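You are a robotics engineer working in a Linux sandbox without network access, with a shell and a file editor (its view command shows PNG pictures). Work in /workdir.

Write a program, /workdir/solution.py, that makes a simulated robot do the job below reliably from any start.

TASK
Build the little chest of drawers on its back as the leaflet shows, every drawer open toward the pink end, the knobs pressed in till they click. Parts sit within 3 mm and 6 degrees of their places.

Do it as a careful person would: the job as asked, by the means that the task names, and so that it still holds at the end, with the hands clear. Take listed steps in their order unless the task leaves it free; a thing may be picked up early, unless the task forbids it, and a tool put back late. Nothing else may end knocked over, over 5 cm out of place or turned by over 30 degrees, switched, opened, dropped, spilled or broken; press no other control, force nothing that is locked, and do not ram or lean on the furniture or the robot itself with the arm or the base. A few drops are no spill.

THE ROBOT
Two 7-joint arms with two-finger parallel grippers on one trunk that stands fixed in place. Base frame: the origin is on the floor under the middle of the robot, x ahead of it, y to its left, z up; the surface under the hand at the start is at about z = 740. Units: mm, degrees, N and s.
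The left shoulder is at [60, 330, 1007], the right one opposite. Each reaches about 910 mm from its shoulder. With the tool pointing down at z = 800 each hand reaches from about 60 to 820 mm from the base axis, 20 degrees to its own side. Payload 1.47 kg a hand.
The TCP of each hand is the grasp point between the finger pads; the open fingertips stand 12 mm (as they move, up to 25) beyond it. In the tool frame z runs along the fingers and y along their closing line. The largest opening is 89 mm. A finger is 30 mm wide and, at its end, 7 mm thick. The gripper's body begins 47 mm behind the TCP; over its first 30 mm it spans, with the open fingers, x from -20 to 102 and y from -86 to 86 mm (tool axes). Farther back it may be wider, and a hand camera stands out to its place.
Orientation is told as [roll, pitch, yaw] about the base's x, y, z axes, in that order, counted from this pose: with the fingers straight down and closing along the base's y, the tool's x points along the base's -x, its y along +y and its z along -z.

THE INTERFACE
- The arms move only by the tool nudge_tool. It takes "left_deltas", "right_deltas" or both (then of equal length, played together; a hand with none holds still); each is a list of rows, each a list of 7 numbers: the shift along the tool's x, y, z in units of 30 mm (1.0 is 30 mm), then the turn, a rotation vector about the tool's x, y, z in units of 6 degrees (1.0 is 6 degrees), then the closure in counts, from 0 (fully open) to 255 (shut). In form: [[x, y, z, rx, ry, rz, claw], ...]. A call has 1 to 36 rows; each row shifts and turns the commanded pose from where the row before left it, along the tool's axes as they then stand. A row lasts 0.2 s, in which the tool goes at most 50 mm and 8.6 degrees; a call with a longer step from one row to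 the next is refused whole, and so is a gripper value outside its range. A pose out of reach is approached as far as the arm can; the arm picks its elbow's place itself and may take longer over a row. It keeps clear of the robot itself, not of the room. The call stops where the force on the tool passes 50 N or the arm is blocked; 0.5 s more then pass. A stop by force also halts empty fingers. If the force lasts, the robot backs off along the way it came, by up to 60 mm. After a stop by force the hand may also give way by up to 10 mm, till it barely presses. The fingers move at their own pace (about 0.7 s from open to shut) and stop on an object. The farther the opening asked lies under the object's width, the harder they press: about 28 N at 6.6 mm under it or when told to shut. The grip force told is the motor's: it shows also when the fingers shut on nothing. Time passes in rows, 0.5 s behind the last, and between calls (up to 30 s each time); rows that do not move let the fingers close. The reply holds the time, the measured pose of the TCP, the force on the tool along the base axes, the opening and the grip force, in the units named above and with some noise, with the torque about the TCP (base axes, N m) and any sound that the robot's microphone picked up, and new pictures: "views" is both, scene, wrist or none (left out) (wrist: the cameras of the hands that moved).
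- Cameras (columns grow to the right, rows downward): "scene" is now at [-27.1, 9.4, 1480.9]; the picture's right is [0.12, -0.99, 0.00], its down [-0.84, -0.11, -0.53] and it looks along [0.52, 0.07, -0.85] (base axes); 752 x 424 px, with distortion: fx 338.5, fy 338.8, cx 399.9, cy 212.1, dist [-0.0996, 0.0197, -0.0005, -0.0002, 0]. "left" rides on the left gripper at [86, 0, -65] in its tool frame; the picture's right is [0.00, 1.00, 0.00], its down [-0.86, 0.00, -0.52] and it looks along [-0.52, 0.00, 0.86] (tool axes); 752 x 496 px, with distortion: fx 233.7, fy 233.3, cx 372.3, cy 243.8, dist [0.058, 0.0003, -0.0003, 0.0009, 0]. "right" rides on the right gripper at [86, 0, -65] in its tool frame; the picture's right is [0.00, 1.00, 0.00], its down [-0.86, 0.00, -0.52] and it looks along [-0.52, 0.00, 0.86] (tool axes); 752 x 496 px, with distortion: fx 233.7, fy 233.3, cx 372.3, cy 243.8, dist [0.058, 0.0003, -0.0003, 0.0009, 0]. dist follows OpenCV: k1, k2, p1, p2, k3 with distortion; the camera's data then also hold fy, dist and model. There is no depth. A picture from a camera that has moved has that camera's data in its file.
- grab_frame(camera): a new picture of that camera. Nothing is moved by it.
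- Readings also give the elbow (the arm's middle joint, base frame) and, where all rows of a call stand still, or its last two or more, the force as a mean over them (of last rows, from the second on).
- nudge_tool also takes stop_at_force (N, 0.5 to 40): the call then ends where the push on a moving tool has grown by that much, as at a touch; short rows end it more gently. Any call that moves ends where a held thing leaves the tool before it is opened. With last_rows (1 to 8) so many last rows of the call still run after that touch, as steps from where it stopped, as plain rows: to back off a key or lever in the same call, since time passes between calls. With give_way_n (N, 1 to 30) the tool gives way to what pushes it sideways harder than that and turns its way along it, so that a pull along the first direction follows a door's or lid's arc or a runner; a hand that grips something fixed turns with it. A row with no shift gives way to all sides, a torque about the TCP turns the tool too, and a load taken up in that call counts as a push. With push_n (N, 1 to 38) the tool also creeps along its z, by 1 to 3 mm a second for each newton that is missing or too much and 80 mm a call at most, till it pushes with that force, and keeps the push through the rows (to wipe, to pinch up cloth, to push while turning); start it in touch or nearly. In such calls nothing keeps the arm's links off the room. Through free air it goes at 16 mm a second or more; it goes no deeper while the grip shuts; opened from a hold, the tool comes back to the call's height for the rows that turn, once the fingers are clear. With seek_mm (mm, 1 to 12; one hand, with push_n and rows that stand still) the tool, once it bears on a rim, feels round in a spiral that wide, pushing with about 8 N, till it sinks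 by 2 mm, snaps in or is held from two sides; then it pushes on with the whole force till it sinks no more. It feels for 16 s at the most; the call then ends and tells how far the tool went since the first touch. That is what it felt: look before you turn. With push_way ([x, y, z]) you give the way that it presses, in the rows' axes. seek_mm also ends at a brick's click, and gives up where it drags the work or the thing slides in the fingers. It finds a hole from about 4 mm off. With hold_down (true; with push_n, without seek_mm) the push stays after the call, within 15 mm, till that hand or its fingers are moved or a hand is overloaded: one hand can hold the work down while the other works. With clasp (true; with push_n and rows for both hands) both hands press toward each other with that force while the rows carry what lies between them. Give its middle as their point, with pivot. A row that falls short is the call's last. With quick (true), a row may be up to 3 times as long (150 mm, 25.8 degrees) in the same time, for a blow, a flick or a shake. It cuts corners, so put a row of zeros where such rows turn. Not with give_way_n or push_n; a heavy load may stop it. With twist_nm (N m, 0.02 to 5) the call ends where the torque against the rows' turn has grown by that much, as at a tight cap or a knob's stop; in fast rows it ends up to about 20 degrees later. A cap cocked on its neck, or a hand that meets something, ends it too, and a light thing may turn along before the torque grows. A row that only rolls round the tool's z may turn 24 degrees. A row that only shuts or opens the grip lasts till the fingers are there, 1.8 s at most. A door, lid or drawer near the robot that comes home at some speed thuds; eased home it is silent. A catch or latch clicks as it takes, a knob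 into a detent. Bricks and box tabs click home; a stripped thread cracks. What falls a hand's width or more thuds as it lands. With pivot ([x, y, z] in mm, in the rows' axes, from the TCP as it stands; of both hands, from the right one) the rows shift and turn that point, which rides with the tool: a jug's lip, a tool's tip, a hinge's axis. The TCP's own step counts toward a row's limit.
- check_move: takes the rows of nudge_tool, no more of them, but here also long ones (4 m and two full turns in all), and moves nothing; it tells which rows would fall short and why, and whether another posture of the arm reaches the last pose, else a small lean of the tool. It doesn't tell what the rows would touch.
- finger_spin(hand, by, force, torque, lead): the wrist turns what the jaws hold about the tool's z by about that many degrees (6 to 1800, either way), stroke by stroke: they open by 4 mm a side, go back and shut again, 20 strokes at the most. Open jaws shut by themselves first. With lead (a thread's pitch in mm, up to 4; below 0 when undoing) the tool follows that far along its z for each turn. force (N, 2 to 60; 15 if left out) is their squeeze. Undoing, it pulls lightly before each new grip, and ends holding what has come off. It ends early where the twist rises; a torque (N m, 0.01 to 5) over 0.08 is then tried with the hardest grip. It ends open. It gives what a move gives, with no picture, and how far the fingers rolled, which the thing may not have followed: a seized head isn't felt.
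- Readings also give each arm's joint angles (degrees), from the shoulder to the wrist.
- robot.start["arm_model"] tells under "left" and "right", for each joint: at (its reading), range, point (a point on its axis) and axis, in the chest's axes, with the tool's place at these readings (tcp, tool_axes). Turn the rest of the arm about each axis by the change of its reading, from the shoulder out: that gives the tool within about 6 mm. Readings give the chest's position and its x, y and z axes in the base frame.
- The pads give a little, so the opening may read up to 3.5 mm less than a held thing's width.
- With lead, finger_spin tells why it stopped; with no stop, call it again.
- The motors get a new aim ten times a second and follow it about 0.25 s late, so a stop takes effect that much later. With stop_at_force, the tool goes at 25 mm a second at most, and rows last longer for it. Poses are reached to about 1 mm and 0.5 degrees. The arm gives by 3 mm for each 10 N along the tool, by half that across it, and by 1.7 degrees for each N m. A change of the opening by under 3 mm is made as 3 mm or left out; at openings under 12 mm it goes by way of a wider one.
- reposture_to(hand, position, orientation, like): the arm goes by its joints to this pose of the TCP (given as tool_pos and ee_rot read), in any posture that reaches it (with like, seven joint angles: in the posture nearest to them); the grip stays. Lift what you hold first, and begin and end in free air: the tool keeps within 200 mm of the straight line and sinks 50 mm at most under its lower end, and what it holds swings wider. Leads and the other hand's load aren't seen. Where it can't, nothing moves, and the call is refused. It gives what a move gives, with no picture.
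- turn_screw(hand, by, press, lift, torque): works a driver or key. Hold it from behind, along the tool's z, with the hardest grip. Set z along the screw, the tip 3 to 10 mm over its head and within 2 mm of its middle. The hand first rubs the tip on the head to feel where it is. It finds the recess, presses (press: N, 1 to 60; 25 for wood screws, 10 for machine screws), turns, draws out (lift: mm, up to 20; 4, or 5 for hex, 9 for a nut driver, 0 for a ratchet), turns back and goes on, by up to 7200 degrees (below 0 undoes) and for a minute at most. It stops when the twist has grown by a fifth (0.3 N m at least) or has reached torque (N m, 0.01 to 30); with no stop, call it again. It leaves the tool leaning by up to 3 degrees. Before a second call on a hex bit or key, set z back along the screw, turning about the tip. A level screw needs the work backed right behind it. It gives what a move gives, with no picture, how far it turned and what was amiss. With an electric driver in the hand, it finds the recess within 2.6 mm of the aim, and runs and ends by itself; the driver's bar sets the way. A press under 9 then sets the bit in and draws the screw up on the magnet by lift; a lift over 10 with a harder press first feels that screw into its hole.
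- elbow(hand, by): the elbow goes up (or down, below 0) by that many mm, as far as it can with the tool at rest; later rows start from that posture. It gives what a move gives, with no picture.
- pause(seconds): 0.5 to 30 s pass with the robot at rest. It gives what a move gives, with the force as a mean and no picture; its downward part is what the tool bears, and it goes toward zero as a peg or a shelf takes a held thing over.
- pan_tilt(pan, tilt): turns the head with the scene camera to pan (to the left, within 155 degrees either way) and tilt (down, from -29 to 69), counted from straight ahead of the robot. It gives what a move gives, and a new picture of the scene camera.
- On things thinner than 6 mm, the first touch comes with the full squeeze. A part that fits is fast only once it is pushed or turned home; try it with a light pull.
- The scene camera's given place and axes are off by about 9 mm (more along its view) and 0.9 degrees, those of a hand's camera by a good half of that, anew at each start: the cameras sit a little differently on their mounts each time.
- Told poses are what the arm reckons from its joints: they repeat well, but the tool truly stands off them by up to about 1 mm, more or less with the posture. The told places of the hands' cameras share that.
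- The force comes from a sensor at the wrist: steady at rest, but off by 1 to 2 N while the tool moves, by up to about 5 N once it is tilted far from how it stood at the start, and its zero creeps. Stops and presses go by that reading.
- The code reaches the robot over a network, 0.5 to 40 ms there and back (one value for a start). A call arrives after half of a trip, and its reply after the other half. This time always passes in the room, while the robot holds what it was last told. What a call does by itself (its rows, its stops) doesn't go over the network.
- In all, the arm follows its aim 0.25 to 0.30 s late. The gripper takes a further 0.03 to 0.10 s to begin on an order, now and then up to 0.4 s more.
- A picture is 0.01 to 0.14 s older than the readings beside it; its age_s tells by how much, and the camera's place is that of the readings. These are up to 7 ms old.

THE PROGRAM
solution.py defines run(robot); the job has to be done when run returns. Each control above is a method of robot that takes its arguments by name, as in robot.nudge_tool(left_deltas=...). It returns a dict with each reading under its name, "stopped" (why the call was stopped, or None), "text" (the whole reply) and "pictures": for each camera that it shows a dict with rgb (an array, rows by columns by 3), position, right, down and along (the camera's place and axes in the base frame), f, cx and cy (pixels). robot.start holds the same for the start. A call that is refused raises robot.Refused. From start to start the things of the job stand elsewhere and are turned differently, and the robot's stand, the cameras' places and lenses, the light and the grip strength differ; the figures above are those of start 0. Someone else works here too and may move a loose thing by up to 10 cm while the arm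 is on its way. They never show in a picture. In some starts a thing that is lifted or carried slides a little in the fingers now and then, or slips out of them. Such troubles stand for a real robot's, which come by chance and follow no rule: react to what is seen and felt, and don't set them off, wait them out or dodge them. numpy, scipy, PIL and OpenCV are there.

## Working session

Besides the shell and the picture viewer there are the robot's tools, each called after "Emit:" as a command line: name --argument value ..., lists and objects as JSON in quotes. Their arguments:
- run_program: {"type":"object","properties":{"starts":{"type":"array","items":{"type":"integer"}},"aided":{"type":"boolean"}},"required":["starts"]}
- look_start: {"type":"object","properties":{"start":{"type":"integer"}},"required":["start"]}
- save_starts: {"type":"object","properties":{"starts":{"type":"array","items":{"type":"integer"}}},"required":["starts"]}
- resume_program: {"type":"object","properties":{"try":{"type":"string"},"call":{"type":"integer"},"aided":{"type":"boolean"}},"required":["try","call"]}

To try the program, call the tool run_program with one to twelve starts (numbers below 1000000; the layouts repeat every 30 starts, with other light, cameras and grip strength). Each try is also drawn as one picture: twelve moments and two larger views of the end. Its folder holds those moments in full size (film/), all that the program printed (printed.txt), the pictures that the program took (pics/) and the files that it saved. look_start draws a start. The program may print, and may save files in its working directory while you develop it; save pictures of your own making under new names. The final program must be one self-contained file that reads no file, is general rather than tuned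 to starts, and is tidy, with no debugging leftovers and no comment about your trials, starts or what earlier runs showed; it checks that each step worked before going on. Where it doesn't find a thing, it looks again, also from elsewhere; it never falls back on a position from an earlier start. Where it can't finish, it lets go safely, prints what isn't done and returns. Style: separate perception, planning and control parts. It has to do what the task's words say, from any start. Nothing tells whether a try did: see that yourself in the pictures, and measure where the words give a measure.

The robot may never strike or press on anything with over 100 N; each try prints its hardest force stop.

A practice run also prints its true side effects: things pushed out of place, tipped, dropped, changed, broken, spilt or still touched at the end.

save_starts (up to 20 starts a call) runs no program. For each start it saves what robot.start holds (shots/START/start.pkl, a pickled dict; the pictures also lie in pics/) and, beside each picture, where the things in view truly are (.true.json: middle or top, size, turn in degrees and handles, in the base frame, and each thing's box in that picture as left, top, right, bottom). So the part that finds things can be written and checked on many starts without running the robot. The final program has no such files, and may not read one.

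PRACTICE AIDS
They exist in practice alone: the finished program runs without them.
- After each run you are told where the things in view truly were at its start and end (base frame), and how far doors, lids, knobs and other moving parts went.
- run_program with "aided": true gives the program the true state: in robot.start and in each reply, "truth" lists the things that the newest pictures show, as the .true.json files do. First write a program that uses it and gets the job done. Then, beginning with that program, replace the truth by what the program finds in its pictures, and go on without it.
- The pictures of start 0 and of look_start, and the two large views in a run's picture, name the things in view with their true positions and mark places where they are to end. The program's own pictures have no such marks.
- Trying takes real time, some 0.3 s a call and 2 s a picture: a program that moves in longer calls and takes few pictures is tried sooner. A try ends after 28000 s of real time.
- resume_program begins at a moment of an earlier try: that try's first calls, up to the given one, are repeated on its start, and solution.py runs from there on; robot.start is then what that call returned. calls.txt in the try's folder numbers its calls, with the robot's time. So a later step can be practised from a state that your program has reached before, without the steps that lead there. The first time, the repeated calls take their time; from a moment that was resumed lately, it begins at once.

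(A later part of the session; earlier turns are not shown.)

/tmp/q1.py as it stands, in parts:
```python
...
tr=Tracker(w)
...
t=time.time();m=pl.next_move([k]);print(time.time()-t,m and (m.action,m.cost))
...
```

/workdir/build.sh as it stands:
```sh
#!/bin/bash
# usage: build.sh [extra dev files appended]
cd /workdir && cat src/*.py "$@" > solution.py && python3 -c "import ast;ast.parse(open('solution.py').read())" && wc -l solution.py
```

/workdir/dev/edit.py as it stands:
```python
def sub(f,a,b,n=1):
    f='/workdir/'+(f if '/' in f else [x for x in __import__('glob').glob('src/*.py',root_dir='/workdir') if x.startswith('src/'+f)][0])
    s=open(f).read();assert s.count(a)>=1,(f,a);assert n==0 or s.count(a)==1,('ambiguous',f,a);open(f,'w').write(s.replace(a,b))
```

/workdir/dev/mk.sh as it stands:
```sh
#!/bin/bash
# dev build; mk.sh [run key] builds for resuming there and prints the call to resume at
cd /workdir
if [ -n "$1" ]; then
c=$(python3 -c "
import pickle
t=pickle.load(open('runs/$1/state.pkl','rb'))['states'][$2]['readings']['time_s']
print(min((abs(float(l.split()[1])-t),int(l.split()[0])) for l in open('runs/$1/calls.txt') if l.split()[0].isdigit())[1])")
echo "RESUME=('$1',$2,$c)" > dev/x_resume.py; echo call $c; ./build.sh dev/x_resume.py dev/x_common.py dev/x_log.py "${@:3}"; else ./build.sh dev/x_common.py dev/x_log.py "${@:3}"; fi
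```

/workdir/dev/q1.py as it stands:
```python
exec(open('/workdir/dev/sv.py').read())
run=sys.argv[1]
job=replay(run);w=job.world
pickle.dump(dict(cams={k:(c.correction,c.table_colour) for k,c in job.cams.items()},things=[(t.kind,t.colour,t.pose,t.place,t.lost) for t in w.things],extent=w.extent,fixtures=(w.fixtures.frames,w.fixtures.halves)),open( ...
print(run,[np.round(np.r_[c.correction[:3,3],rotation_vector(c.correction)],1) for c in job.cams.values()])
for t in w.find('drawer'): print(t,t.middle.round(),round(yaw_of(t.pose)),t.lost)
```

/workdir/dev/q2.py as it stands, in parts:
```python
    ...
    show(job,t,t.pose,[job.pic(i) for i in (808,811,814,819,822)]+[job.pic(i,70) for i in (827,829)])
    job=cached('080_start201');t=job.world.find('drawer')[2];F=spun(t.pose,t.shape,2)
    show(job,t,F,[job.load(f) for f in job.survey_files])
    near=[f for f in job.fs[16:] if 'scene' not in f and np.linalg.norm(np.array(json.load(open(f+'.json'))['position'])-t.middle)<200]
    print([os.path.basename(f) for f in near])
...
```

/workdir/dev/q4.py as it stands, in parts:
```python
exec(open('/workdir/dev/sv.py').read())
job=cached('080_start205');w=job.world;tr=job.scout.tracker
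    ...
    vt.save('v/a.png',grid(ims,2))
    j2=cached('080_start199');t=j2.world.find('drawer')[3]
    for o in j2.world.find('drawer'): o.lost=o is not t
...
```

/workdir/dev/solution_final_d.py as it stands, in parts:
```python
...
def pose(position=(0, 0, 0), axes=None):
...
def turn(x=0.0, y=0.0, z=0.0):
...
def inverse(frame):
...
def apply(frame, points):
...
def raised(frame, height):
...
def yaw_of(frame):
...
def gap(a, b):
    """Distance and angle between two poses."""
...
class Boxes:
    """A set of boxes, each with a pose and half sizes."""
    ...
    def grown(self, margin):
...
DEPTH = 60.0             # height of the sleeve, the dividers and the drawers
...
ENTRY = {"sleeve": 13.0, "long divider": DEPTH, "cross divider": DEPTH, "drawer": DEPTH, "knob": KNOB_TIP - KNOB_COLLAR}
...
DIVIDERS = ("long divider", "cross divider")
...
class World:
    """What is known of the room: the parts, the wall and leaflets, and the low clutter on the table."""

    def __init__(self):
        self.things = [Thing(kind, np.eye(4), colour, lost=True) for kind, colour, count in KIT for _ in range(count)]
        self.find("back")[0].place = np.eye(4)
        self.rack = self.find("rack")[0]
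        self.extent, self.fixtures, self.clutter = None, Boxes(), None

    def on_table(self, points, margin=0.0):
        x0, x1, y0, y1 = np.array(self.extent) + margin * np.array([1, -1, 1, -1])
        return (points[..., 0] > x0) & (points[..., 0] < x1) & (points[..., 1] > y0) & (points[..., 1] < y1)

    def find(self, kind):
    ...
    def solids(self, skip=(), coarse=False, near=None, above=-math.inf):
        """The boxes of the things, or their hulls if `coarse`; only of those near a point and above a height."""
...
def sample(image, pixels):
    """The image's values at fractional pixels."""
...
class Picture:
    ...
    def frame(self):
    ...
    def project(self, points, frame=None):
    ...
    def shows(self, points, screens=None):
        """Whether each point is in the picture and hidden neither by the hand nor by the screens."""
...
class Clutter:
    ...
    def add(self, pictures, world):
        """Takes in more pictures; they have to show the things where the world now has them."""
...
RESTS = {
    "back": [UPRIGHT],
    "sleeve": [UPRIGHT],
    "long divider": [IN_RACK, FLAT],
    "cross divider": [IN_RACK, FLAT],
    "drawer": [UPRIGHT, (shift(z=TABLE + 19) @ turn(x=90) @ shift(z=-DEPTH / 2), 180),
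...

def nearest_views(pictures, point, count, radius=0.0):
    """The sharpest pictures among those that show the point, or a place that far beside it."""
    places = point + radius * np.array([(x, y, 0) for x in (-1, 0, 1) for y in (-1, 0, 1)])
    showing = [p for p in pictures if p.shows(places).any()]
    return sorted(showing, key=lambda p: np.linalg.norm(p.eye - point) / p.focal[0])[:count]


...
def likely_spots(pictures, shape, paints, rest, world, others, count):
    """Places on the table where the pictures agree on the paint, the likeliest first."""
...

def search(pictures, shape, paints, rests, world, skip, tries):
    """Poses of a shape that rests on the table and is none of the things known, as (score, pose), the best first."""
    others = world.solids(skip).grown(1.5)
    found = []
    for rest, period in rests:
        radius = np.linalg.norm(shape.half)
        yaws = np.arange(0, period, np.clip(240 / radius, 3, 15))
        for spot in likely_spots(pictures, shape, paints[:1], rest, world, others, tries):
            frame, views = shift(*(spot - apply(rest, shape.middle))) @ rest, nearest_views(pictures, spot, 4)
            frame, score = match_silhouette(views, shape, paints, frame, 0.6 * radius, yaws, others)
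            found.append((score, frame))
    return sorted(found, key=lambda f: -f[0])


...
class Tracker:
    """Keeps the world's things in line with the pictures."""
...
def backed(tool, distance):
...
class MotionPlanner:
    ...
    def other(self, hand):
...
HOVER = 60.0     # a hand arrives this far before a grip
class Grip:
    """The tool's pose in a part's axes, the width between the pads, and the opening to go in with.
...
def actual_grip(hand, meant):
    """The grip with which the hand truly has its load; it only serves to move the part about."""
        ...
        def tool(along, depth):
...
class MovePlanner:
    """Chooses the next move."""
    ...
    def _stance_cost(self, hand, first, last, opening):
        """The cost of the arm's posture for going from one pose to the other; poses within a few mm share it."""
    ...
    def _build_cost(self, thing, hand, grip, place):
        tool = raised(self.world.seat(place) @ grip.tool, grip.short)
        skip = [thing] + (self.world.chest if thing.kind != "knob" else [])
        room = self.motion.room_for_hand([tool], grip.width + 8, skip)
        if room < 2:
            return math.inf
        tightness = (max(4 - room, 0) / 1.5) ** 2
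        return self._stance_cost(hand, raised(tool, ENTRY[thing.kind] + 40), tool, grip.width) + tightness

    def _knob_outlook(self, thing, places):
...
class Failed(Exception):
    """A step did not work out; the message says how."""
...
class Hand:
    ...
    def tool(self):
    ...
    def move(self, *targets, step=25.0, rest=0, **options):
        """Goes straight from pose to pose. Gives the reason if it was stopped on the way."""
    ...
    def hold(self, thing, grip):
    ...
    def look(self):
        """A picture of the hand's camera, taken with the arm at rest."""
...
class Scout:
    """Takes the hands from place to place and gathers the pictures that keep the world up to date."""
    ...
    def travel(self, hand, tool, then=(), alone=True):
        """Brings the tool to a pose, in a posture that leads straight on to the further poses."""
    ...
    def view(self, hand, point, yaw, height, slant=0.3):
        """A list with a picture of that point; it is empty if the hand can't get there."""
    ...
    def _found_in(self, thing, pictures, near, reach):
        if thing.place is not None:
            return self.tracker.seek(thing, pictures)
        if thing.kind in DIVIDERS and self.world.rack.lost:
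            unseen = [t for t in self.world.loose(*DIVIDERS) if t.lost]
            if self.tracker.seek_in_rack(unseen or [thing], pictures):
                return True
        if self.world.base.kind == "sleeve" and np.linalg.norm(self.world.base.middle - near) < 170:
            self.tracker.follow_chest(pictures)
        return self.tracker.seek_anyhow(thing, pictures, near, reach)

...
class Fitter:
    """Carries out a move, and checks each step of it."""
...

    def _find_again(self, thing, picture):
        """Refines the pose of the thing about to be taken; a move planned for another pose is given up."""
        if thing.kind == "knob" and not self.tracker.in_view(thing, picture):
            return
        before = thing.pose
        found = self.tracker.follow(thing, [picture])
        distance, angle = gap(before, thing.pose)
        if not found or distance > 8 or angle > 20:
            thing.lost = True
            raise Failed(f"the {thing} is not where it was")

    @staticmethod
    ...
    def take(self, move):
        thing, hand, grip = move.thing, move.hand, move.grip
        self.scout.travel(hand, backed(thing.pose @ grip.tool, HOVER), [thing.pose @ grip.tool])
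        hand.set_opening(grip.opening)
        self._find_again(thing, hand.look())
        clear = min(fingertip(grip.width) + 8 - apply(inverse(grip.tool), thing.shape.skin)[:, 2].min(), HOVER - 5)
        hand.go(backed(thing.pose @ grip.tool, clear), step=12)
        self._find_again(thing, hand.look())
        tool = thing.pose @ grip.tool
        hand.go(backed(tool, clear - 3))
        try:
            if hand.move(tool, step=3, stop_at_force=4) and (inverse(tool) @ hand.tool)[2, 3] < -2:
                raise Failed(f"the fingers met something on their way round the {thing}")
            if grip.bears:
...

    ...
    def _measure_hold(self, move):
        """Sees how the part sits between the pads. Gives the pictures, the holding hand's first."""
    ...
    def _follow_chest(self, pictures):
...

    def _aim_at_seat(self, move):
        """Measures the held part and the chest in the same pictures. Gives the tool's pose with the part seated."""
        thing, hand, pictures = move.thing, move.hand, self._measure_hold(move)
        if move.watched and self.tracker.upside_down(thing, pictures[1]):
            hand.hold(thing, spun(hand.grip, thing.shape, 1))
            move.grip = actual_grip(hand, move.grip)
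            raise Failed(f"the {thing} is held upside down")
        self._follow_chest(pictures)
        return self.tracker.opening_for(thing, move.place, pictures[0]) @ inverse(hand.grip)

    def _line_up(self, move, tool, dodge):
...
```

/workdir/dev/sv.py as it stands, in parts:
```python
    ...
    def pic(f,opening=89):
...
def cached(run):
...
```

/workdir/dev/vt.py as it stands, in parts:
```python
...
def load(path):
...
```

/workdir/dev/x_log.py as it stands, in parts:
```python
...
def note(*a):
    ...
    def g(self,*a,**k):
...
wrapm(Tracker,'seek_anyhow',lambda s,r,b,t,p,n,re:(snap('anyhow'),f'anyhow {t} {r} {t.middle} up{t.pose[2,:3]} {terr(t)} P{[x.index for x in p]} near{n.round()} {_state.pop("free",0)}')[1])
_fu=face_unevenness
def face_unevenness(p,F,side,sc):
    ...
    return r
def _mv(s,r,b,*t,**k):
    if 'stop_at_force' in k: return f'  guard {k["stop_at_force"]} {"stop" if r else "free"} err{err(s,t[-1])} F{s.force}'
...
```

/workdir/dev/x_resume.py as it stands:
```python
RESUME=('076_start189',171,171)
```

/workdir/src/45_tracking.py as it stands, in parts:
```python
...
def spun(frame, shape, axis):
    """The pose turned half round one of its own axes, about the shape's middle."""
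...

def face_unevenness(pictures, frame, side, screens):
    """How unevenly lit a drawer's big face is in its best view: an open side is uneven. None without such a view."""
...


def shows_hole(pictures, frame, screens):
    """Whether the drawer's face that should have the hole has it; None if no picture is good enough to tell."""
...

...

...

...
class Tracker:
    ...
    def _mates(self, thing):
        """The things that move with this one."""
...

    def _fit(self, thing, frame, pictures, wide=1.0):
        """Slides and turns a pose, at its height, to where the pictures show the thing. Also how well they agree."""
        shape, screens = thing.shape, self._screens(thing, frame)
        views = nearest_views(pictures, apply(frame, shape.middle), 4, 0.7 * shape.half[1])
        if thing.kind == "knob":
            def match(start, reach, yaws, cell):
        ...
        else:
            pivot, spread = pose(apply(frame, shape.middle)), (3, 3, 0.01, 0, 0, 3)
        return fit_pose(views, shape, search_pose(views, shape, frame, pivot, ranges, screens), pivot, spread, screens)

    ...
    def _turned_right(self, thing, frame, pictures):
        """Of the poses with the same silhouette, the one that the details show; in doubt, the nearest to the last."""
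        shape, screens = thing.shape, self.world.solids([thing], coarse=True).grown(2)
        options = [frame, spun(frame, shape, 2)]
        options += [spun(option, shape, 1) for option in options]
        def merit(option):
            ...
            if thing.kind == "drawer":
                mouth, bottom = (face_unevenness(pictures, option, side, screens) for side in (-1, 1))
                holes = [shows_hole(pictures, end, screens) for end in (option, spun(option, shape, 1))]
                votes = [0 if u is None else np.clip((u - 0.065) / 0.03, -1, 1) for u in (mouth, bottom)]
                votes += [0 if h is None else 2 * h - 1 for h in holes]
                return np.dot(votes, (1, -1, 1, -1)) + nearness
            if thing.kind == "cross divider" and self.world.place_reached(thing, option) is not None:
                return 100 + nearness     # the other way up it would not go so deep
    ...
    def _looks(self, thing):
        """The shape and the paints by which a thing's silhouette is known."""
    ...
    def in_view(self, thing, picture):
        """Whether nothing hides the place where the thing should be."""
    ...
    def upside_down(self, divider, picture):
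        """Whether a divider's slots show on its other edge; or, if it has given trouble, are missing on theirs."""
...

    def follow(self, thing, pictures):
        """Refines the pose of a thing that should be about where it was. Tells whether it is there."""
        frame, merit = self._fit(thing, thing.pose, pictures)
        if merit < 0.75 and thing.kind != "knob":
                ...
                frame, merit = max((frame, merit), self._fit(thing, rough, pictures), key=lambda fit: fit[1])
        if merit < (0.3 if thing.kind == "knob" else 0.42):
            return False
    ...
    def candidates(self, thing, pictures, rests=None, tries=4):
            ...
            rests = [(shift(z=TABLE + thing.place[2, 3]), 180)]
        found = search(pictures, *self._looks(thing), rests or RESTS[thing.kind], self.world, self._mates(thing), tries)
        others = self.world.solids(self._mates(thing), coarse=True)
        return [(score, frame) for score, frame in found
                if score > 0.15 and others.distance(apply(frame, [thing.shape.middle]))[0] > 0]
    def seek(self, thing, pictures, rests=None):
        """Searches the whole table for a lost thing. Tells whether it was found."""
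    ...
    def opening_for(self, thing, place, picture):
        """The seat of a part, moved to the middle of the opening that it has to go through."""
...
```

```bash
cd /workdir && cp -r src dev/src_final_d && cat > /tmp/e.py <<'E'
exec(open('/workdir/dev/edit.py').read())
s=open('/workdir/src/45_tracking.py').read()
old=s[s.index('def face_unevenness'):s.index('def shows_hole')]
sub('45',old,'''def openness(picture, frame, side, screens):
    """Up to 1 if a drawer's big face is lit as unevenly as its open side is, down to -1 if it is smooth; 0 in doubt.

    Seen steeply or from afar, an open side is fairly smooth too."""
    x, z = (values.ravel() for values in np.meshgrid(np.arange(-22, 23, 2.0), np.arange(-22, 23, 2.0)))
    points = apply(frame, np.c_[x, np.full(len(x), 19.0 * side), z + DEPTH / 2])
    eye = picture.eye - points.mean(0)
    size = side * frame[:3, 1] @ eye * picture.focal[0] / (eye @ eye)
    if size < 0.12:
        return 0.0
    seen = cv2.erode(np.uint8(picture.shows(points, screens)).reshape(23, 23), np.ones((3, 3))).ravel() > 0
    if seen.mean() < 0.55:
        return 0.0
    light = np.log(sample(picture.smooth, picture.project(points)).sum(1) + 6)
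    light = cv2.blur(light.reshape(23, 23), (3, 3)).ravel()[seen]
    shading = np.c_[np.ones(len(x)), x, z, x * x, x * z, z * z][seen]
    unevenness = np.std(light - shading @ np.linalg.lstsq(shading, light, rcond=None)[0])
    smooth = np.interp(size, (0.85, 1.0), (0.028, 0.055))
    trust = min(size / 0.3, 1) * min((seen.mean() - 0.5) / 0.3, 1)
    return trust * np.interp(unevenness, (0.65 * smooth, smooth, 0.06, 0.09), (-1, 0, 0, 1))


def facing(pictures, frame, screens):
    """Up to 2 if the pictures show a drawer open on the side where that pose has it, down to -2 if on the other."""
    mouth, bottom = (np.clip(sum(openness(p, frame, side, screens) for p in pictures), -1, 1) for side in (-1, 1))
    return mouth - bottom


''')
sub('45','''                mouth, bottom = (face_unevenness(pictures, option, side, screens) for side in (-1, 1))
                holes = [shows_hole(pictures, end, screens) for end in (option, spun(option, shape, 1))]
                votes = [0 if u is None else np.clip((u - 0.065) / 0.03, -1, 1) for u in (mouth, bottom)]
                votes += [0 if h is None else 2 * h - 1 for h in holes]
                return np.dot(votes, (1, -1, 1, -1)) + nearness
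''','''                holes = [shows_hole(pictures, end, screens) for end in (option, spun(option, shape, 1))]
                front, rear = (0 if hole is None else 2 * hole - 1 for hole in holes)
                return facing(pictures, option, screens) + front - rear + nearness
''')
sub('45','''        shape, screens = thing.shape, self.world.solids([thing], coarse=True).grown(2)
''','''        shape, screens = thing.shape, self._neighbours(thing)
''')
sub('45','''    def _fit(self, thing, frame, pictures, wide=1.0):''','''    def _neighbours(self, thing):
        return self.world.solids([thing], coarse=True).grown(2)

    def _fit(self, thing, frame, pictures, wide=1.0):''')
sub('45','''    def follow(self, thing, pictures):''','''    def right_way_round(self, drawer, pictures):
        """Whether a drawer is open on the side where it is taken to be; None if the pictures don't show it."""
        evidence = facing(pictures, drawer.pose, self._neighbours(drawer))
        return bool(evidence > 0) if abs(evidence) > 0.3 else None

    def follow(self, thing, pictures):''')

# a picture counts for a fit if it shows any of the thing's edges
sub('40','''def nearest_views(pictures, point, count, radius=0.0):
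    """The sharpest pictures among those that show the point, or a place that far beside it."""
    places = point + radius * np.array([(x, y, 0) for x in (-1, 0, 1) for y in (-1, 0, 1)])
    showing = [p for p in pictures if p.shows(places).any()]
''','''def nearest_views(pictures, point, count, around=np.zeros((0, 3))):
    """The sharpest pictures among those that show the point, or any of the points around it."""
    showing = [p for p in pictures if p.shows(np.vstack([point, around])).any()]
''')
sub('45','''        views = nearest_views(pictures, apply(frame, shape.middle), 4, 0.7 * shape.half[1])
''','''        middle, square = apply(frame, shape.middle), np.array([(x, y, 0) for x in (-1, 0, 1) for y in (-1, 0, 1)])
        views = nearest_views(pictures, middle, 4, middle + 0.7 * shape.half[1] * square)
        if thing.place is not None and not views:     # a hand right over the chest hides all but its rim
            views = nearest_views(pictures, middle, 4, apply(frame, shape.points))
''')
sub('45','''            pivot, spread = pose(apply(frame, shape.middle)), (3, 3, 0.01, 0, 0, 3)
''','''            pivot, spread = pose(middle), (3, 3, 0.01, 0, 0, 3)
''')

# the chest is first looked for where it was, and by all its paints
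sub('80','''            return self.tracker.seek(thing, pictures)
        if thing.kind in DIVIDERS''','''            return self.tracker.follow(thing, pictures, 0.6) or self.tracker.seek(thing, pictures)
        if thing.kind in DIVIDERS''')
sub('45','''    def follow(self, thing, pictures):
        """Refines the pose of a thing that should be about where it was. Tells whether it is there."""
''','''    def follow(self, thing, pictures, least=0.42):
        """Refines the pose of a thing that should be about where it was. Tells whether enough of its edges agree."""
''')
sub('45','(0.3 if thing.kind == "knob" else 0.42)','(0.3 if thing.kind == "knob" else least)')
sub('40','''def search(pictures, shape, paints, rests, world, skip, tries):
    """Poses of a shape that rests on the table and is none of the things known, as (score, pose), the best first."""
''','''def search(pictures, shape, paints, marks, rests, world, skip, tries):
    """Poses of a shape that rests on the table and is none of the things known, as (score, pose), the best first.

    `marks` are those of its paints by which it is first spotted."""
''')
sub('40','likely_spots(pictures, shape, paints[:1], rest','likely_spots(pictures, shape, marks, rest')
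sub('45','''        found = search(pictures, *self._looks(thing), rests or RESTS[thing.kind], self.world, self._mates(thing), tries)
        others = self.world.solids(self._mates(thing), coarse=True)
''','''        (shape, paints), mates = self._looks(thing), self._mates(thing)
        marks = sorted({paints[0]} | {mate.colour for mate in mates if mate.colour})
        found = search(pictures, shape, paints, marks, rests or RESTS[thing.kind], self.world, mates, tries)
        others = self.world.solids(mates, coarse=True)
''')

# taking
sub('85','''    def _find_again(self, thing, picture):
        """Refines the pose of the thing about to be taken; a move planned for another pose is given up."""
        if thing.kind == "knob" and not self.tracker.in_view(thing, picture):
            return
        before = thing.pose
        found = self.tracker.follow(thing, [picture])
        distance, angle = gap(before, thing.pose)
        if not found or distance > 8 or angle > 20:
            thing.lost = True
            raise Failed(f"the {thing} is not where it was")
''','''    def _find_again(self, move, pictures):
        """Refines the pose of the thing about to be taken; a move planned for another pose is given up."""
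        thing, before = move.thing, move.thing.pose
        if thing.kind == "knob" and not self.tracker.in_view(thing, pictures[0]):
            return
        found = self.tracker.follow(thing, pictures)
        distance, angle = gap(before, thing.pose)
        if not found or distance > 8 or angle > 20:
            thing.lost = True
            if thing.troubles:     # it may be the view from this grip that misleads
                thing.missed.append(move.grip)
            raise Failed(f"the {thing} does not lie as expected")

    def _see_open_side(self, move):
        """Looks at both big faces of a drawer, to make sure which of them is open."""
        drawer = move.thing
        pictures = [picture for side in (90, -90)
                    for picture in self.scout.view(move.hand, drawer.middle, yaw_of(drawer.pose) + side, 150, 0.45)]
        self._find_again(move, pictures)
        if not self.tracker.right_way_round(drawer, pictures):
            drawer.missed.append(move.grip)
            raise Failed(f"the open side of the {drawer} can't be seen")
''')
sub('85','''        thing, hand, grip = move.thing, move.hand, move.grip
        self.scout.travel(hand, backed(thing.pose @ grip.tool, HOVER), [thing.pose @ grip.tool])
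''','''        thing, hand, grip = move.thing, move.hand, move.grip
        if thing.kind == "drawer" and grip.short is not None and abs(grip.tool[1, 0]) < 0.5:
            self._see_open_side(move)     # with this grip the hand's camera faces a narrow side
        self.scout.travel(hand, backed(thing.pose @ grip.tool, HOVER), [thing.pose @ grip.tool])
''')
sub('85','self._find_again(thing, hand.look())','self._find_again(move, [hand.look()])',0)
sub('85','''    def _aim_at_seat(self, move):
        """Measures the held part and the chest in the same pictures. Gives the tool's pose with the part seated."""
        thing, hand, pictures = move.thing, move.hand, self._measure_hold(move)
        if move.watched and self.tracker.upside_down(thing, pictures[1]):
            hand.hold(thing, spun(hand.grip, thing.shape, 1))
            move.grip = actual_grip(hand, move.grip)
            raise Failed(f"the {thing} is held upside down")
        self._follow_chest(pictures)
        return self.tracker.opening_for(thing, move.place, pictures[0]) @ inverse(hand.grip)
''','''    def _check_way_round(self, move, pictures):
        """A held part that turns out to be the other way round needs a new plan."""
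        thing, hand, grip = move.thing, move.hand, move.grip
        if move.watched and self.tracker.upside_down(thing, pictures[1]):
            hand.hold(thing, spun(hand.grip, thing.shape, 1))
            move.grip = actual_grip(hand, grip)
            raise Failed(f"the {thing} is held upside down")
        if thing.kind == "drawer" and self.tracker.right_way_round(thing, pictures) is False:
            hand.hold(thing, spun(hand.grip, thing.shape, 2))
            move.grip = Grip(turn(z=180) @ grip.tool, grip.width, grip.opening, grip.cost, grip.short)
            raise Failed(f"the {thing} is open on its other side")

    def _aim_at_seat(self, move):
        """Measures the held part and the chest in the same pictures. Gives the tool's pose with the part seated."""
        pictures = self._measure_hold(move)
        self._check_way_round(move, pictures)
        try:
            self._follow_chest(pictures)
        except Failed:
            self.world.blind_spots.append(move.place @ move.grip.tool)
            raise
        return self.tracker.opening_for(move.thing, move.place, pictures[0]) @ inverse(move.hand.grip)
''')
sub('25','''    """What is known of the room: the parts, the wall and leaflets, and the low clutter on the table."""
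''','''    """What is known of the room: the parts, the wall and leaflets, and the low clutter on the table.

    `blind_spots` lists the tool's poses, in the back's axes, over which the chest was not recognised."""
''')
sub('25','self.extent, self.fixtures, self.clutter = None, Boxes(), None','self.extent, self.fixtures, self.clutter, self.blind_spots = None, Boxes(), None, []')
sub('60','''        return self._stance_cost(hand, raised(tool, ENTRY[thing.kind] + 40), tool, grip.width) + tightness
''','''        blindness = 4 * sum(np.less(gap(place @ grip.tool, spot), (10, 20)).all() for spot in self.world.blind_spots)
        return self._stance_cost(hand, raised(tool, ENTRY[thing.kind] + 40), tool, grip.width) + tightness + blindness
''')
E
python3 /tmp/e.py && python3 - <<'E'
s=open('/workdir/dev/x_log.py').read()
a=s[s.index('_fu=face_unevenness'):s.index('def _mv(')]
s=s.replace(a,'''_fu=facing
def facing(p,F,sc):
    r=_fu(p,F,sc);_state.setdefault('uneven',set()).add(round(abs(float(r)),2));return r
''')
open('/workdir/dev/x_log.py','w').write(s)
E
sed -i 's/    j2=cached.*/    sys.exit()/' dev/q4.py
(python3 dev/q1.py 080_start201; python3 dev/q1.py 080_start199) > /tmp/o1.txt 2>&1 &
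python3 dev/q5.py; wait; cat /tmp/o1.txt; cat > /tmp/b.py <<'E'
exec(open('/workdir/dev/sv.py').read())
j2=cached('080_start199');t=j2.world.find('drawer')[3]
for o in j2.world.find('drawer'): o.lost=o is not t
for i in (808,811,814,819,822,827,829):
    p=j2.pic(i,70);print(i,j2.scout.tracker.follow(t,[p]),yaw_of(t.pose),facing([p],t.pose,Boxes()))
j2=cached('080_start201');t=j2.world.find('drawer')[2];tr=j2.scout.tracker
for o in j2.world.find('drawer'): o.lost=o.colour!='teal'
for i in (203,205):
    p=j2.pic(i,70);print(i,tr.follow(t,[p]),yaw_of(t.pose),facing([p],t.pose,tr._neighbours(t)))
E
python3 /tmp/b.py
```

```text
left 0.8280632411067194 True [385.34 125.44 773.  ] 67.21432884172097
right 456 0.5956284153005464 (np.float64(0.5205285365894691), np.float64(0.30173027923676426)) 180
right 458 0.5659574468085107 (np.float64(0.8494386838994732), np.float64(0.45151442731056507)) 231
right 516 0.5813953488372093 (np.float64(2.3568227287350454), np.float64(0.17018191543451924)) 173
right 601 0.6342857142857142 (np.float64(2.2412550478559123), np.float64(0.12866157941544515)) 171
right 657 0.6685714285714286 (np.float64(2.2537725102973134), np.float64(0.025316238087992365)) 172
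(527, 531, 534) [(np.float64(0.67), array([386., 127.]), 66, 0.83), (np.float64(0.53), array([892., 354.]), 84, 0.14), (np.float64(0.42), array([219., 514.]), 117, 0.03), (np.float64(0.37), array([268., 524.]), 105, 0.0)] 2
(541, 544, 547) [(np.float64(0.66), array([386., 124.]), 66, 0.82), (np.float64(0.58), array([678.,   6.]), 177, 0.26), (np.float64(0.53), array([892., 352.]), 78, 0.14), (np.float64(0.41), array([162., 502.]), 78, 0.04)] 2
(549, 552, 558) [(np.float64(0.79), array([386., 124.]), 69, 0.77), (np.float64(0.62), array([212., 524.]), 126, 0.04), (np.float64(0.61), array([ 744., -153.]), 33, 0.37), (np.float64(0.17), array([ 772., -340.]), 90, 0.2)] 1
(561, 565) [(np.float64(0.72), array([386., 128.]), 66, 0.79), (np.float64(0.6), array([680., 222.]), 0, 0.43), (np.float64(0.48), array([406., 122.]), 72, 0.33), (np.float64(0.16), array([ 886., -448.]), 168, 0.0)] 1
(569, 572, 561, 565) [(np.float64(0.73), array([680., 221.]), 0, 0.33), (np.float64(0.72), array([382., 126.]), 66, 0.82), (np.float64(0.52), array([675.,  29.]), 171, 0.27), (np.float64(0.16), array([ 886., -448.]), 168, 0.0)] 2
080_start201 [array([ 1.9,  0.6, -0.4, -0.1,  0.4,  0. ]), array([-1.8, -7.1, -3.3, -0.1,  0.6, -0.1]), array([ 3.3,  0. , 18.2, -0.9,  0.1, -0.2])]
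pink drawer [410. 104. 770.] -19 False
pink drawer [500.  67. 770.] -103 False
teal drawer [ 453. -119.  770.] -109 False
teal drawer [ 517. -111.  770.] -91 False
white drawer [550. -40. 770.] -31 False
white drawer [425.  -4. 770.] 9 False
080_start199 [array([-0.3, -1.6, -0.1,  0.4, -0.1, -0.1]), array([ 2.4,  3.2, -7.2,  0.3, -0.2,  0. ]), array([ 2.7, -6.5, -2.9, -0.4,  0.5, -0.1])]
pink drawer [451.  37. 770.] 53 False
pink drawer [520.  15. 770.] -94 False
teal drawer [378. -56. 770.] 70 False
teal drawer [ 590. -133.  770.] -122 False
white drawer [ 504. -154.  770.] -95 False
white drawer [588. -25. 770.] 162 False
808 True -121.51582507075473 0.0
811 True -120.9941265922728 0.8154610924985138
814 True -122.53434607659887 0.8957558896268949
819 True -121.80683797861319 0.7883638997043515
822 True -121.54191629583211 0.7905929559538717
827 True -121.8160130687745 0.08759106419643026
829 True -121.86579915452248 0.0
203 True -109.26328017271433 0.0
205 True -109.10729312357705 0.44531212520561925
```

```bash
cd /workdir && python3 - <<'E'
exec(open('/workdir/dev/edit.py').read())
sub('85','''            if thing.troubles:     # it may be the view from this grip that misleads
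''','''            if thing.troubles and (not found or angle > 90):     # it may be the view from this grip that misleads
''')
import json
P=[json.load(open(f'/workdir/runs/080_start{n}/pics/000_left.json'))['position'] for n in (199,201,205)]
open('/workdir/dev/x_flip.py','w').write('''
_PLAIN=np.array(%r)
_run1=run
def run(robot):
    global PATIENCE
    PATIENCE=9
    if np.linalg.norm(_PLAIN-robot.start['pictures']['left']['position'],axis=1).min()>0.5:
        note('INJECTED');globals()['STOP_AFTER']='drawer'
        tr=Tracker._turned_right;sv=Scout.survey;blind=[];tk=MovePlanner._takes;cw=Fitter._check_way_round
        def survey(self):
            sv(self)
            for t in self.world.find('drawer'):
                t.pose=spun(t.pose,t.shape,2)
                if t.colour!='white': blind.append(t)
        def check(self,move,p):
            if move.thing in blind: blind.remove(move.thing)
            return cw(self,move,p)
        def takes(self,thing,frame,grips,*a,**k):
            if thing.colour=='white' and thing.troubles<3: grips=[g for g in grips if g.short is None or g.width<50]
            return tk(self,thing,frame,grips,*a,**k)
        Scout.survey=survey;Fitter._check_way_round=check;MovePlanner._takes=takes
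        Tracker._turned_right=lambda s,t,F,p:min(F,spun(F,t.shape,2),key=lambda o:gap(o,t.pose)[1]) if t in blind and not t.lost else tr(s,t,F,p)
    _run1(robot)
'''%(P,))
E
dev/mk.sh "" "" dev/x_flip.py
```

```text
3385 solution.py
```

Emit:
run_program --starts '[199,201,205,2,7]' --aided true

```text
start 199: the program ran to its end; ended at 1587 s after 815 calls; force stops 0; side effects: none; picture: runs/081_start199/film.png
truly, at the start (base frame, mm): gold chest back middle [550.0, 180.0, 748.0], turned 4.0 degrees; blue chest sleeve middle [433.0, 365.0, 770.0], turned -27.0 degrees; two-slot divider middle [589.0, 350.0, 776.0], turned -90.0 degrees; one-slot divider middle [626.0, 350.0, 776.0], turned -90.0 degrees; one-slot divider middle [662.0, 350.0, 776.0], turned -90.0 degrees; pink little drawer middle [451.0, 36.0, 770.0], turned 53.0 degrees; pink little drawer middle [520.0, 15.0, 770.0], turned -94.0 degrees; white little drawer middle [504.0, -154.0, 770.0], turned -95.0 degrees; white little drawer middle [588.0, -26.0, 770.0], turned 162.0 degrees; teal little drawer middle [378.0, -56.0, 770.0], turned 70.0 degrees; teal little drawer middle [590.0, -134.0, 770.0], turned -122.0 degrees; drawer knob middle [699.0, 237.0, 747.0], turned 68.0 degrees; drawer knob middle [584.0, 53.0, 747.0], turned -19.0 degrees; drawer knob middle [691.0, 85.0, 747.0], turned -174.0 degrees; drawer knob middle [666.0, 122.0, 747.0], turned -71.0 degrees; drawer knob middle [696.0, 180.0, 747.0], turned 63.0 degrees
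truly, at the end (base frame, mm): gold chest back middle [553.0, 180.0, 748.0], turned 4.0 degrees; blue chest sleeve middle [552.0, 179.0, 773.0], turned 4.0 degrees; two-slot divider middle [553.0, 180.0, 773.0], turned 94.0 degrees; one-slot divider middle [554.0, 158.0, 773.0], turned 4.0 degrees; one-slot divider middle [551.0, 201.0, 773.0], turned -176.0 degrees; pink little drawer middle [585.0, 138.0, 773.0], turned 4.0 degrees; pink little drawer middle [526.0, 134.0, 773.0], turned 4.0 degrees; white little drawer middle [522.0, 177.0, 773.0], turned 4.0 degrees; white little drawer middle [583.0, 181.0, 773.0], turned 4.0 degrees; teal little drawer middle [579.0, 225.0, 773.0], turned 4.0 degrees; teal little drawer middle [520.0, 220.0, 773.0], turned 4.0 degrees; drawer knob middle [583.0, 181.0, 808.0], turned -78.0 degrees; drawer knob middle [522.0, 177.0, 808.0], turned -41.0 degrees; drawer knob middle [585.0, 138.0, 808.0], turned -21.0 degrees; drawer knob middle [579.0, 225.0, 808.0], turned -29.0 degrees; drawer knob middle [526.0, 134.0, 808.0], turned -85.0 degrees
Setback: the right hand was stopped: stopped in row 4 (right hand): the held thing left the tool; the commanded pose is now the measured one
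Setback: the fingers met something on their way round the knob
Setback: the fingers met something on their way round the knob
Setback: the knob does not lie as expected
Setback: the knob does not lie as expected
The chest is built.

start 201: the program ran to its end; ended at 1005 s after 575 calls; force stops 0; side effects: none; picture: runs/081_start201/film.png
truly, at the start (base frame, mm): gold chest back middle [583.0, 211.0, 748.0], turned -95.0 degrees; blue chest sleeve middle [449.0, 386.0, 770.0], turned 62.0 degrees; two-slot divider middle [589.0, 400.0, 776.0], turned -90.0 degrees; one-slot divider middle [626.0, 400.0, 776.0], turned -90.0 degrees; one-slot divider middle [662.0, 400.0, 776.0], turned -90.0 degrees; pink little drawer middle [410.0, 103.0, 770.0], turned -20.0 degrees; pink little drawer middle [500.0, 66.0, 770.0], turned -104.0 degrees; white little drawer middle [425.0, -4.0, 770.0], turned 9.0 degrees; white little drawer middle [550.0, -40.0, 770.0], turned -31.0 degrees; teal little drawer middle [453.0, -119.0, 770.0], turned -109.0 degrees; teal little drawer middle [517.0, -111.0, 770.0], turned -91.0 degrees; drawer knob middle [765.0, -33.0, 747.0], turned -178.0 degrees; drawer knob middle [468.0, -185.0, 747.0], turned 17.0 degrees; drawer knob middle [592.0, 73.0, 747.0], turned -141.0 degrees; drawer knob middle [713.0, -97.0, 747.0], turned -13.0 degrees; drawer knob middle [683.0, -196.0, 747.0], turned -12.0 degrees
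truly, at the end (base frame, mm): gold chest back middle [587.0, 211.0, 748.0], turned -95.0 degrees; blue chest sleeve middle [588.0, 211.0, 773.0], turned 85.0 degrees; two-slot divider middle [587.0, 211.0, 773.0], turned 175.0 degrees; one-slot divider middle [609.0, 209.0, 773.0], turned 85.0 degrees; one-slot divider middle [566.0, 212.0, 773.0], turned 86.0 degrees; pink little drawer middle [634.0, 237.0, 773.0], turned 85.0 degrees; pink little drawer middle [628.0, 177.0, 773.0], turned 85.0 degrees; white little drawer middle [590.0, 240.0, 773.0], turned 86.0 degrees; white little drawer middle [586.0, 181.0, 773.0], turned 86.0 degrees; teal little drawer middle [547.0, 244.0, 773.0], turned 85.0 degrees; teal little drawer middle [542.0, 185.0, 773.0], turned 85.0 degrees; drawer knob middle [586.0, 181.0, 808.0], turned -60.0 degrees; drawer knob middle [634.0, 237.0, 808.0], turned -95.0 degrees; drawer knob middle [628.0, 177.0, 808.0], turned -109.0 degrees; drawer knob middle [590.0, 240.0, 808.0], turned 177.0 degrees; drawer knob middle [547.0, 244.0, 808.0], turned 175.0 degrees
truly, parts that move: brown postal box right front ear turns from 90 (shut) to 0 (open) degrees: 0 at the start, 0 to 0 on the way, 0 at the end
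The chest is built.

start 205: the program ran to its end; ended at 1239 s after 679 calls; force stops 0; side effects: none; picture: runs/081_start205/film.png
truly, at the start (base frame, mm): gold chest back middle [383.0, 123.0, 748.0], turned -113.0 degrees; blue chest sleeve middle [361.0, 359.0, 770.0], turned 7.0 degrees; two-slot divider middle [489.0, 300.0, 776.0], turned -90.0 degrees; one-slot divider middle [526.0, 300.0, 776.0], turned -90.0 degrees; one-slot divider middle [562.0, 300.0, 776.0], turned -90.0 degrees; pink little drawer middle [360.0, -45.0, 770.0], turned -100.0 degrees; pink little drawer middle [435.0, -31.0, 770.0], turned -46.0 degrees; white little drawer middle [281.0, -35.0, 770.0], turned -68.0 degrees; white little drawer middle [341.0, -127.0, 770.0], turned -103.0 degrees; teal little drawer middle [290.0, -239.0, 770.0], turned -66.0 degrees; teal little drawer middle [368.0, -222.0, 770.0], turned 30.0 degrees; drawer knob middle [594.0, -106.0, 747.0], turned -58.0 degrees; drawer knob middle [654.0, -185.0, 747.0], turned -128.0 degrees; drawer knob middle [408.0, -152.0, 747.0], turned -97.0 degrees; drawer knob middle [700.0, -182.0, 747.0], turned 125.0 degrees; drawer knob middle [472.0, -158.0, 747.0], turned -160.0 degrees
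truly, at the end (base frame, mm): gold chest back middle [386.0, 125.0, 748.0], turned -113.0 degrees; blue chest sleeve middle [387.0, 125.0, 773.0], turned 67.0 degrees; two-slot divider middle [387.0, 125.0, 773.0], turned -23.0 degrees; one-slot divider middle [367.0, 133.0, 773.0], turned 67.0 degrees; one-slot divider middle [407.0, 116.0, 773.0], turned -113.0 degrees; pink little drawer middle [438.0, 136.0, 773.0], turned 68.0 degrees; pink little drawer middle [415.0, 80.0, 773.0], turned 67.0 degrees; white little drawer middle [376.0, 98.0, 773.0], turned 67.0 degrees; white little drawer middle [399.0, 152.0, 773.0], turned 67.0 degrees; teal little drawer middle [358.0, 169.0, 773.0], turned 68.0 degrees; teal little drawer middle [336.0, 114.0, 773.0], turned 68.0 degrees; drawer knob middle [438.0, 136.0, 808.0], turned -96.0 degrees; drawer knob middle [415.0, 80.0, 808.0], turned -98.0 degrees; drawer knob middle [336.0, 114.0, 808.0], turned -68.0 degrees; drawer knob middle [376.0, 98.0, 808.0], turned -52.0 degrees; drawer knob middle [358.0, 169.0, 808.0], turned -144.0 degrees
Setback: the long divider slipped out
Setback: the white drawer does not lie as expected
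The chest is built.

start 2: the program ran to its end; ended at 691 s after 395 calls; force stops 0; side effects: none; picture: runs/081_start2/film.png
truly, at the start (base frame, mm): gold chest back middle [548.0, 158.0, 748.0], turned 17.0 degrees; blue chest sleeve middle [506.0, 391.0, 770.0], turned -142.0 degrees; two-slot divider middle [639.0, 350.0, 776.0], turned -90.0 degrees; one-slot divider middle [676.0, 350.0, 776.0], turned -90.0 degrees; one-slot divider middle [712.0, 350.0, 776.0], turned -90.0 degrees; pink little drawer middle [411.0, 109.0, 770.0], turned -63.0 degrees; pink little drawer middle [567.0, 11.0, 770.0], turned 57.0 degrees; white little drawer middle [412.0, -2.0, 770.0], turned -179.0 degrees; white little drawer middle [524.0, -84.0, 770.0], turned 49.0 degrees; teal little drawer middle [476.0, -208.0, 770.0], turned 96.0 degrees; teal little drawer middle [576.0, -165.0, 770.0], turned -73.0 degrees; drawer knob middle [613.0, -76.0, 747.0], turned 45.0 degrees; drawer knob middle [765.0, -149.0, 747.0], turned -47.0 degrees; drawer knob middle [725.0, -63.0, 747.0], turned 20.0 degrees; drawer knob middle [795.0, -195.0, 747.0], turned 70.0 degrees; drawer knob middle [715.0, -216.0, 747.0], turned -120.0 degrees
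truly, at the end (base frame, mm): gold chest back middle [550.0, 158.0, 748.0], turned 17.0 degrees; blue chest sleeve middle [551.0, 158.0, 773.0], turned 17.0 degrees; two-slot divider middle [550.0, 158.0, 773.0], turned 107.0 degrees; one-slot divider middle [557.0, 137.0, 773.0], turned -163.0 degrees; one-slot divider middle [544.0, 179.0, 773.0], turned 18.0 degrees; pink little drawer middle [535.0, 108.0, 773.0], turned 17.0 degrees; pink little drawer middle [592.0, 125.0, 773.0], turned 17.0 degrees; white little drawer middle [578.0, 167.0, 773.0], turned 18.0 degrees; white little drawer middle [522.0, 148.0, 773.0], turned 18.0 degrees; teal little drawer middle [565.0, 208.0, 773.0], turned 17.0 degrees; teal little drawer middle [510.0, 191.0, 773.0], turned 18.0 degrees; drawer knob middle [613.0, -76.0, 747.0], turned 45.0 degrees; drawer knob middle [765.0, -149.0, 747.0], turned -47.0 degrees; drawer knob middle [725.0, -63.0, 747.0], turned 20.0 degrees; drawer knob middle [795.0, -195.0, 747.0], turned 70.0 degrees; drawer knob middle [715.0, -216.0, 747.0], turned -120.0 degrees
Setback: the pink drawer is open on its other side
Setback: the pink drawer is open on its other side
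Setback: the teal drawer is open on its other side
Setback: the teal drawer is open on its other side
Setback: the white drawer does not lie as expected
Not built in: knob, knob, knob, knob, knob, knob.

start 7: the program ran to its end; ended at 749 s after 429 calls; force stops 0; side effects: none; picture: runs/081_start7/film.png
truly, at the start (base frame, mm): gold chest back middle [359.0, 232.0, 748.0], turned -155.0 degrees; blue chest sleeve middle [356.0, 448.0, 770.0], turned -75.0 degrees; two-slot divider middle [489.0, 400.0, 776.0], turned -90.0 degrees; one-slot divider middle [526.0, 400.0, 776.0], turned -90.0 degrees; one-slot divider middle [562.0, 400.0, 776.0], turned -90.0 degrees; pink little drawer middle [291.0, 54.0, 770.0], turned -137.0 degrees; pink little drawer middle [421.0, 80.0, 770.0], turned -64.0 degrees; white little drawer middle [301.0, -32.0, 770.0], turned -80.0 degrees; white little drawer middle [456.0, -15.0, 770.0], turned 121.0 degrees; teal little drawer middle [417.0, -166.0, 770.0], turned -19.0 degrees; teal little drawer middle [462.0, -98.0, 770.0], turned 179.0 degrees; drawer knob middle [589.0, 100.0, 747.0], turned -43.0 degrees; drawer knob middle [693.0, -57.0, 747.0], turned -100.0 degrees; drawer knob middle [389.0, -70.0, 747.0], turned 6.0 degrees; drawer knob middle [515.0, -53.0, 747.0], turned -5.0 degrees; drawer knob middle [510.0, 192.0, 747.0], turned 33.0 degrees
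truly, at the end (base frame, mm): gold chest back middle [363.0, 231.0, 748.0], turned -155.0 degrees; blue chest sleeve middle [363.0, 230.0, 773.0], turned -155.0 degrees; two-slot divider middle [364.0, 230.0, 773.0], turned 115.0 degrees; one-slot divider middle [355.0, 250.0, 773.0], turned 25.0 degrees; one-slot divider middle [373.0, 211.0, 773.0], turned -155.0 degrees; pink little drawer middle [409.0, 204.0, 773.0], turned 24.0 degrees; pink little drawer middle [355.0, 179.0, 773.0], turned 24.0 degrees; white little drawer middle [338.0, 217.0, 773.0], turned 25.0 degrees; white little drawer middle [391.0, 242.0, 773.0], turned 25.0 degrees; teal little drawer middle [372.0, 283.0, 773.0], turned 25.0 degrees; teal little drawer middle [319.0, 256.0, 773.0], turned 26.0 degrees; drawer knob middle [589.0, 100.0, 747.0], turned -43.0 degrees; drawer knob middle [693.0, -57.0, 747.0], turned -100.0 degrees; drawer knob middle [389.0, -70.0, 747.0], turned 6.0 degrees; drawer knob middle [515.0, -53.0, 747.0], turned -5.0 degrees; drawer knob middle [510.0, 192.0, 747.0], turned 33.0 degrees
Setback: the pink drawer is open on its other side
Setback: the pink drawer is open on its other side
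Setback: the teal drawer is open on its other side
Setback: the teal drawer is open on its other side
Setback: the white drawer does not lie as expected
Not built in: knob, knob, knob, knob, knob, knob.
```

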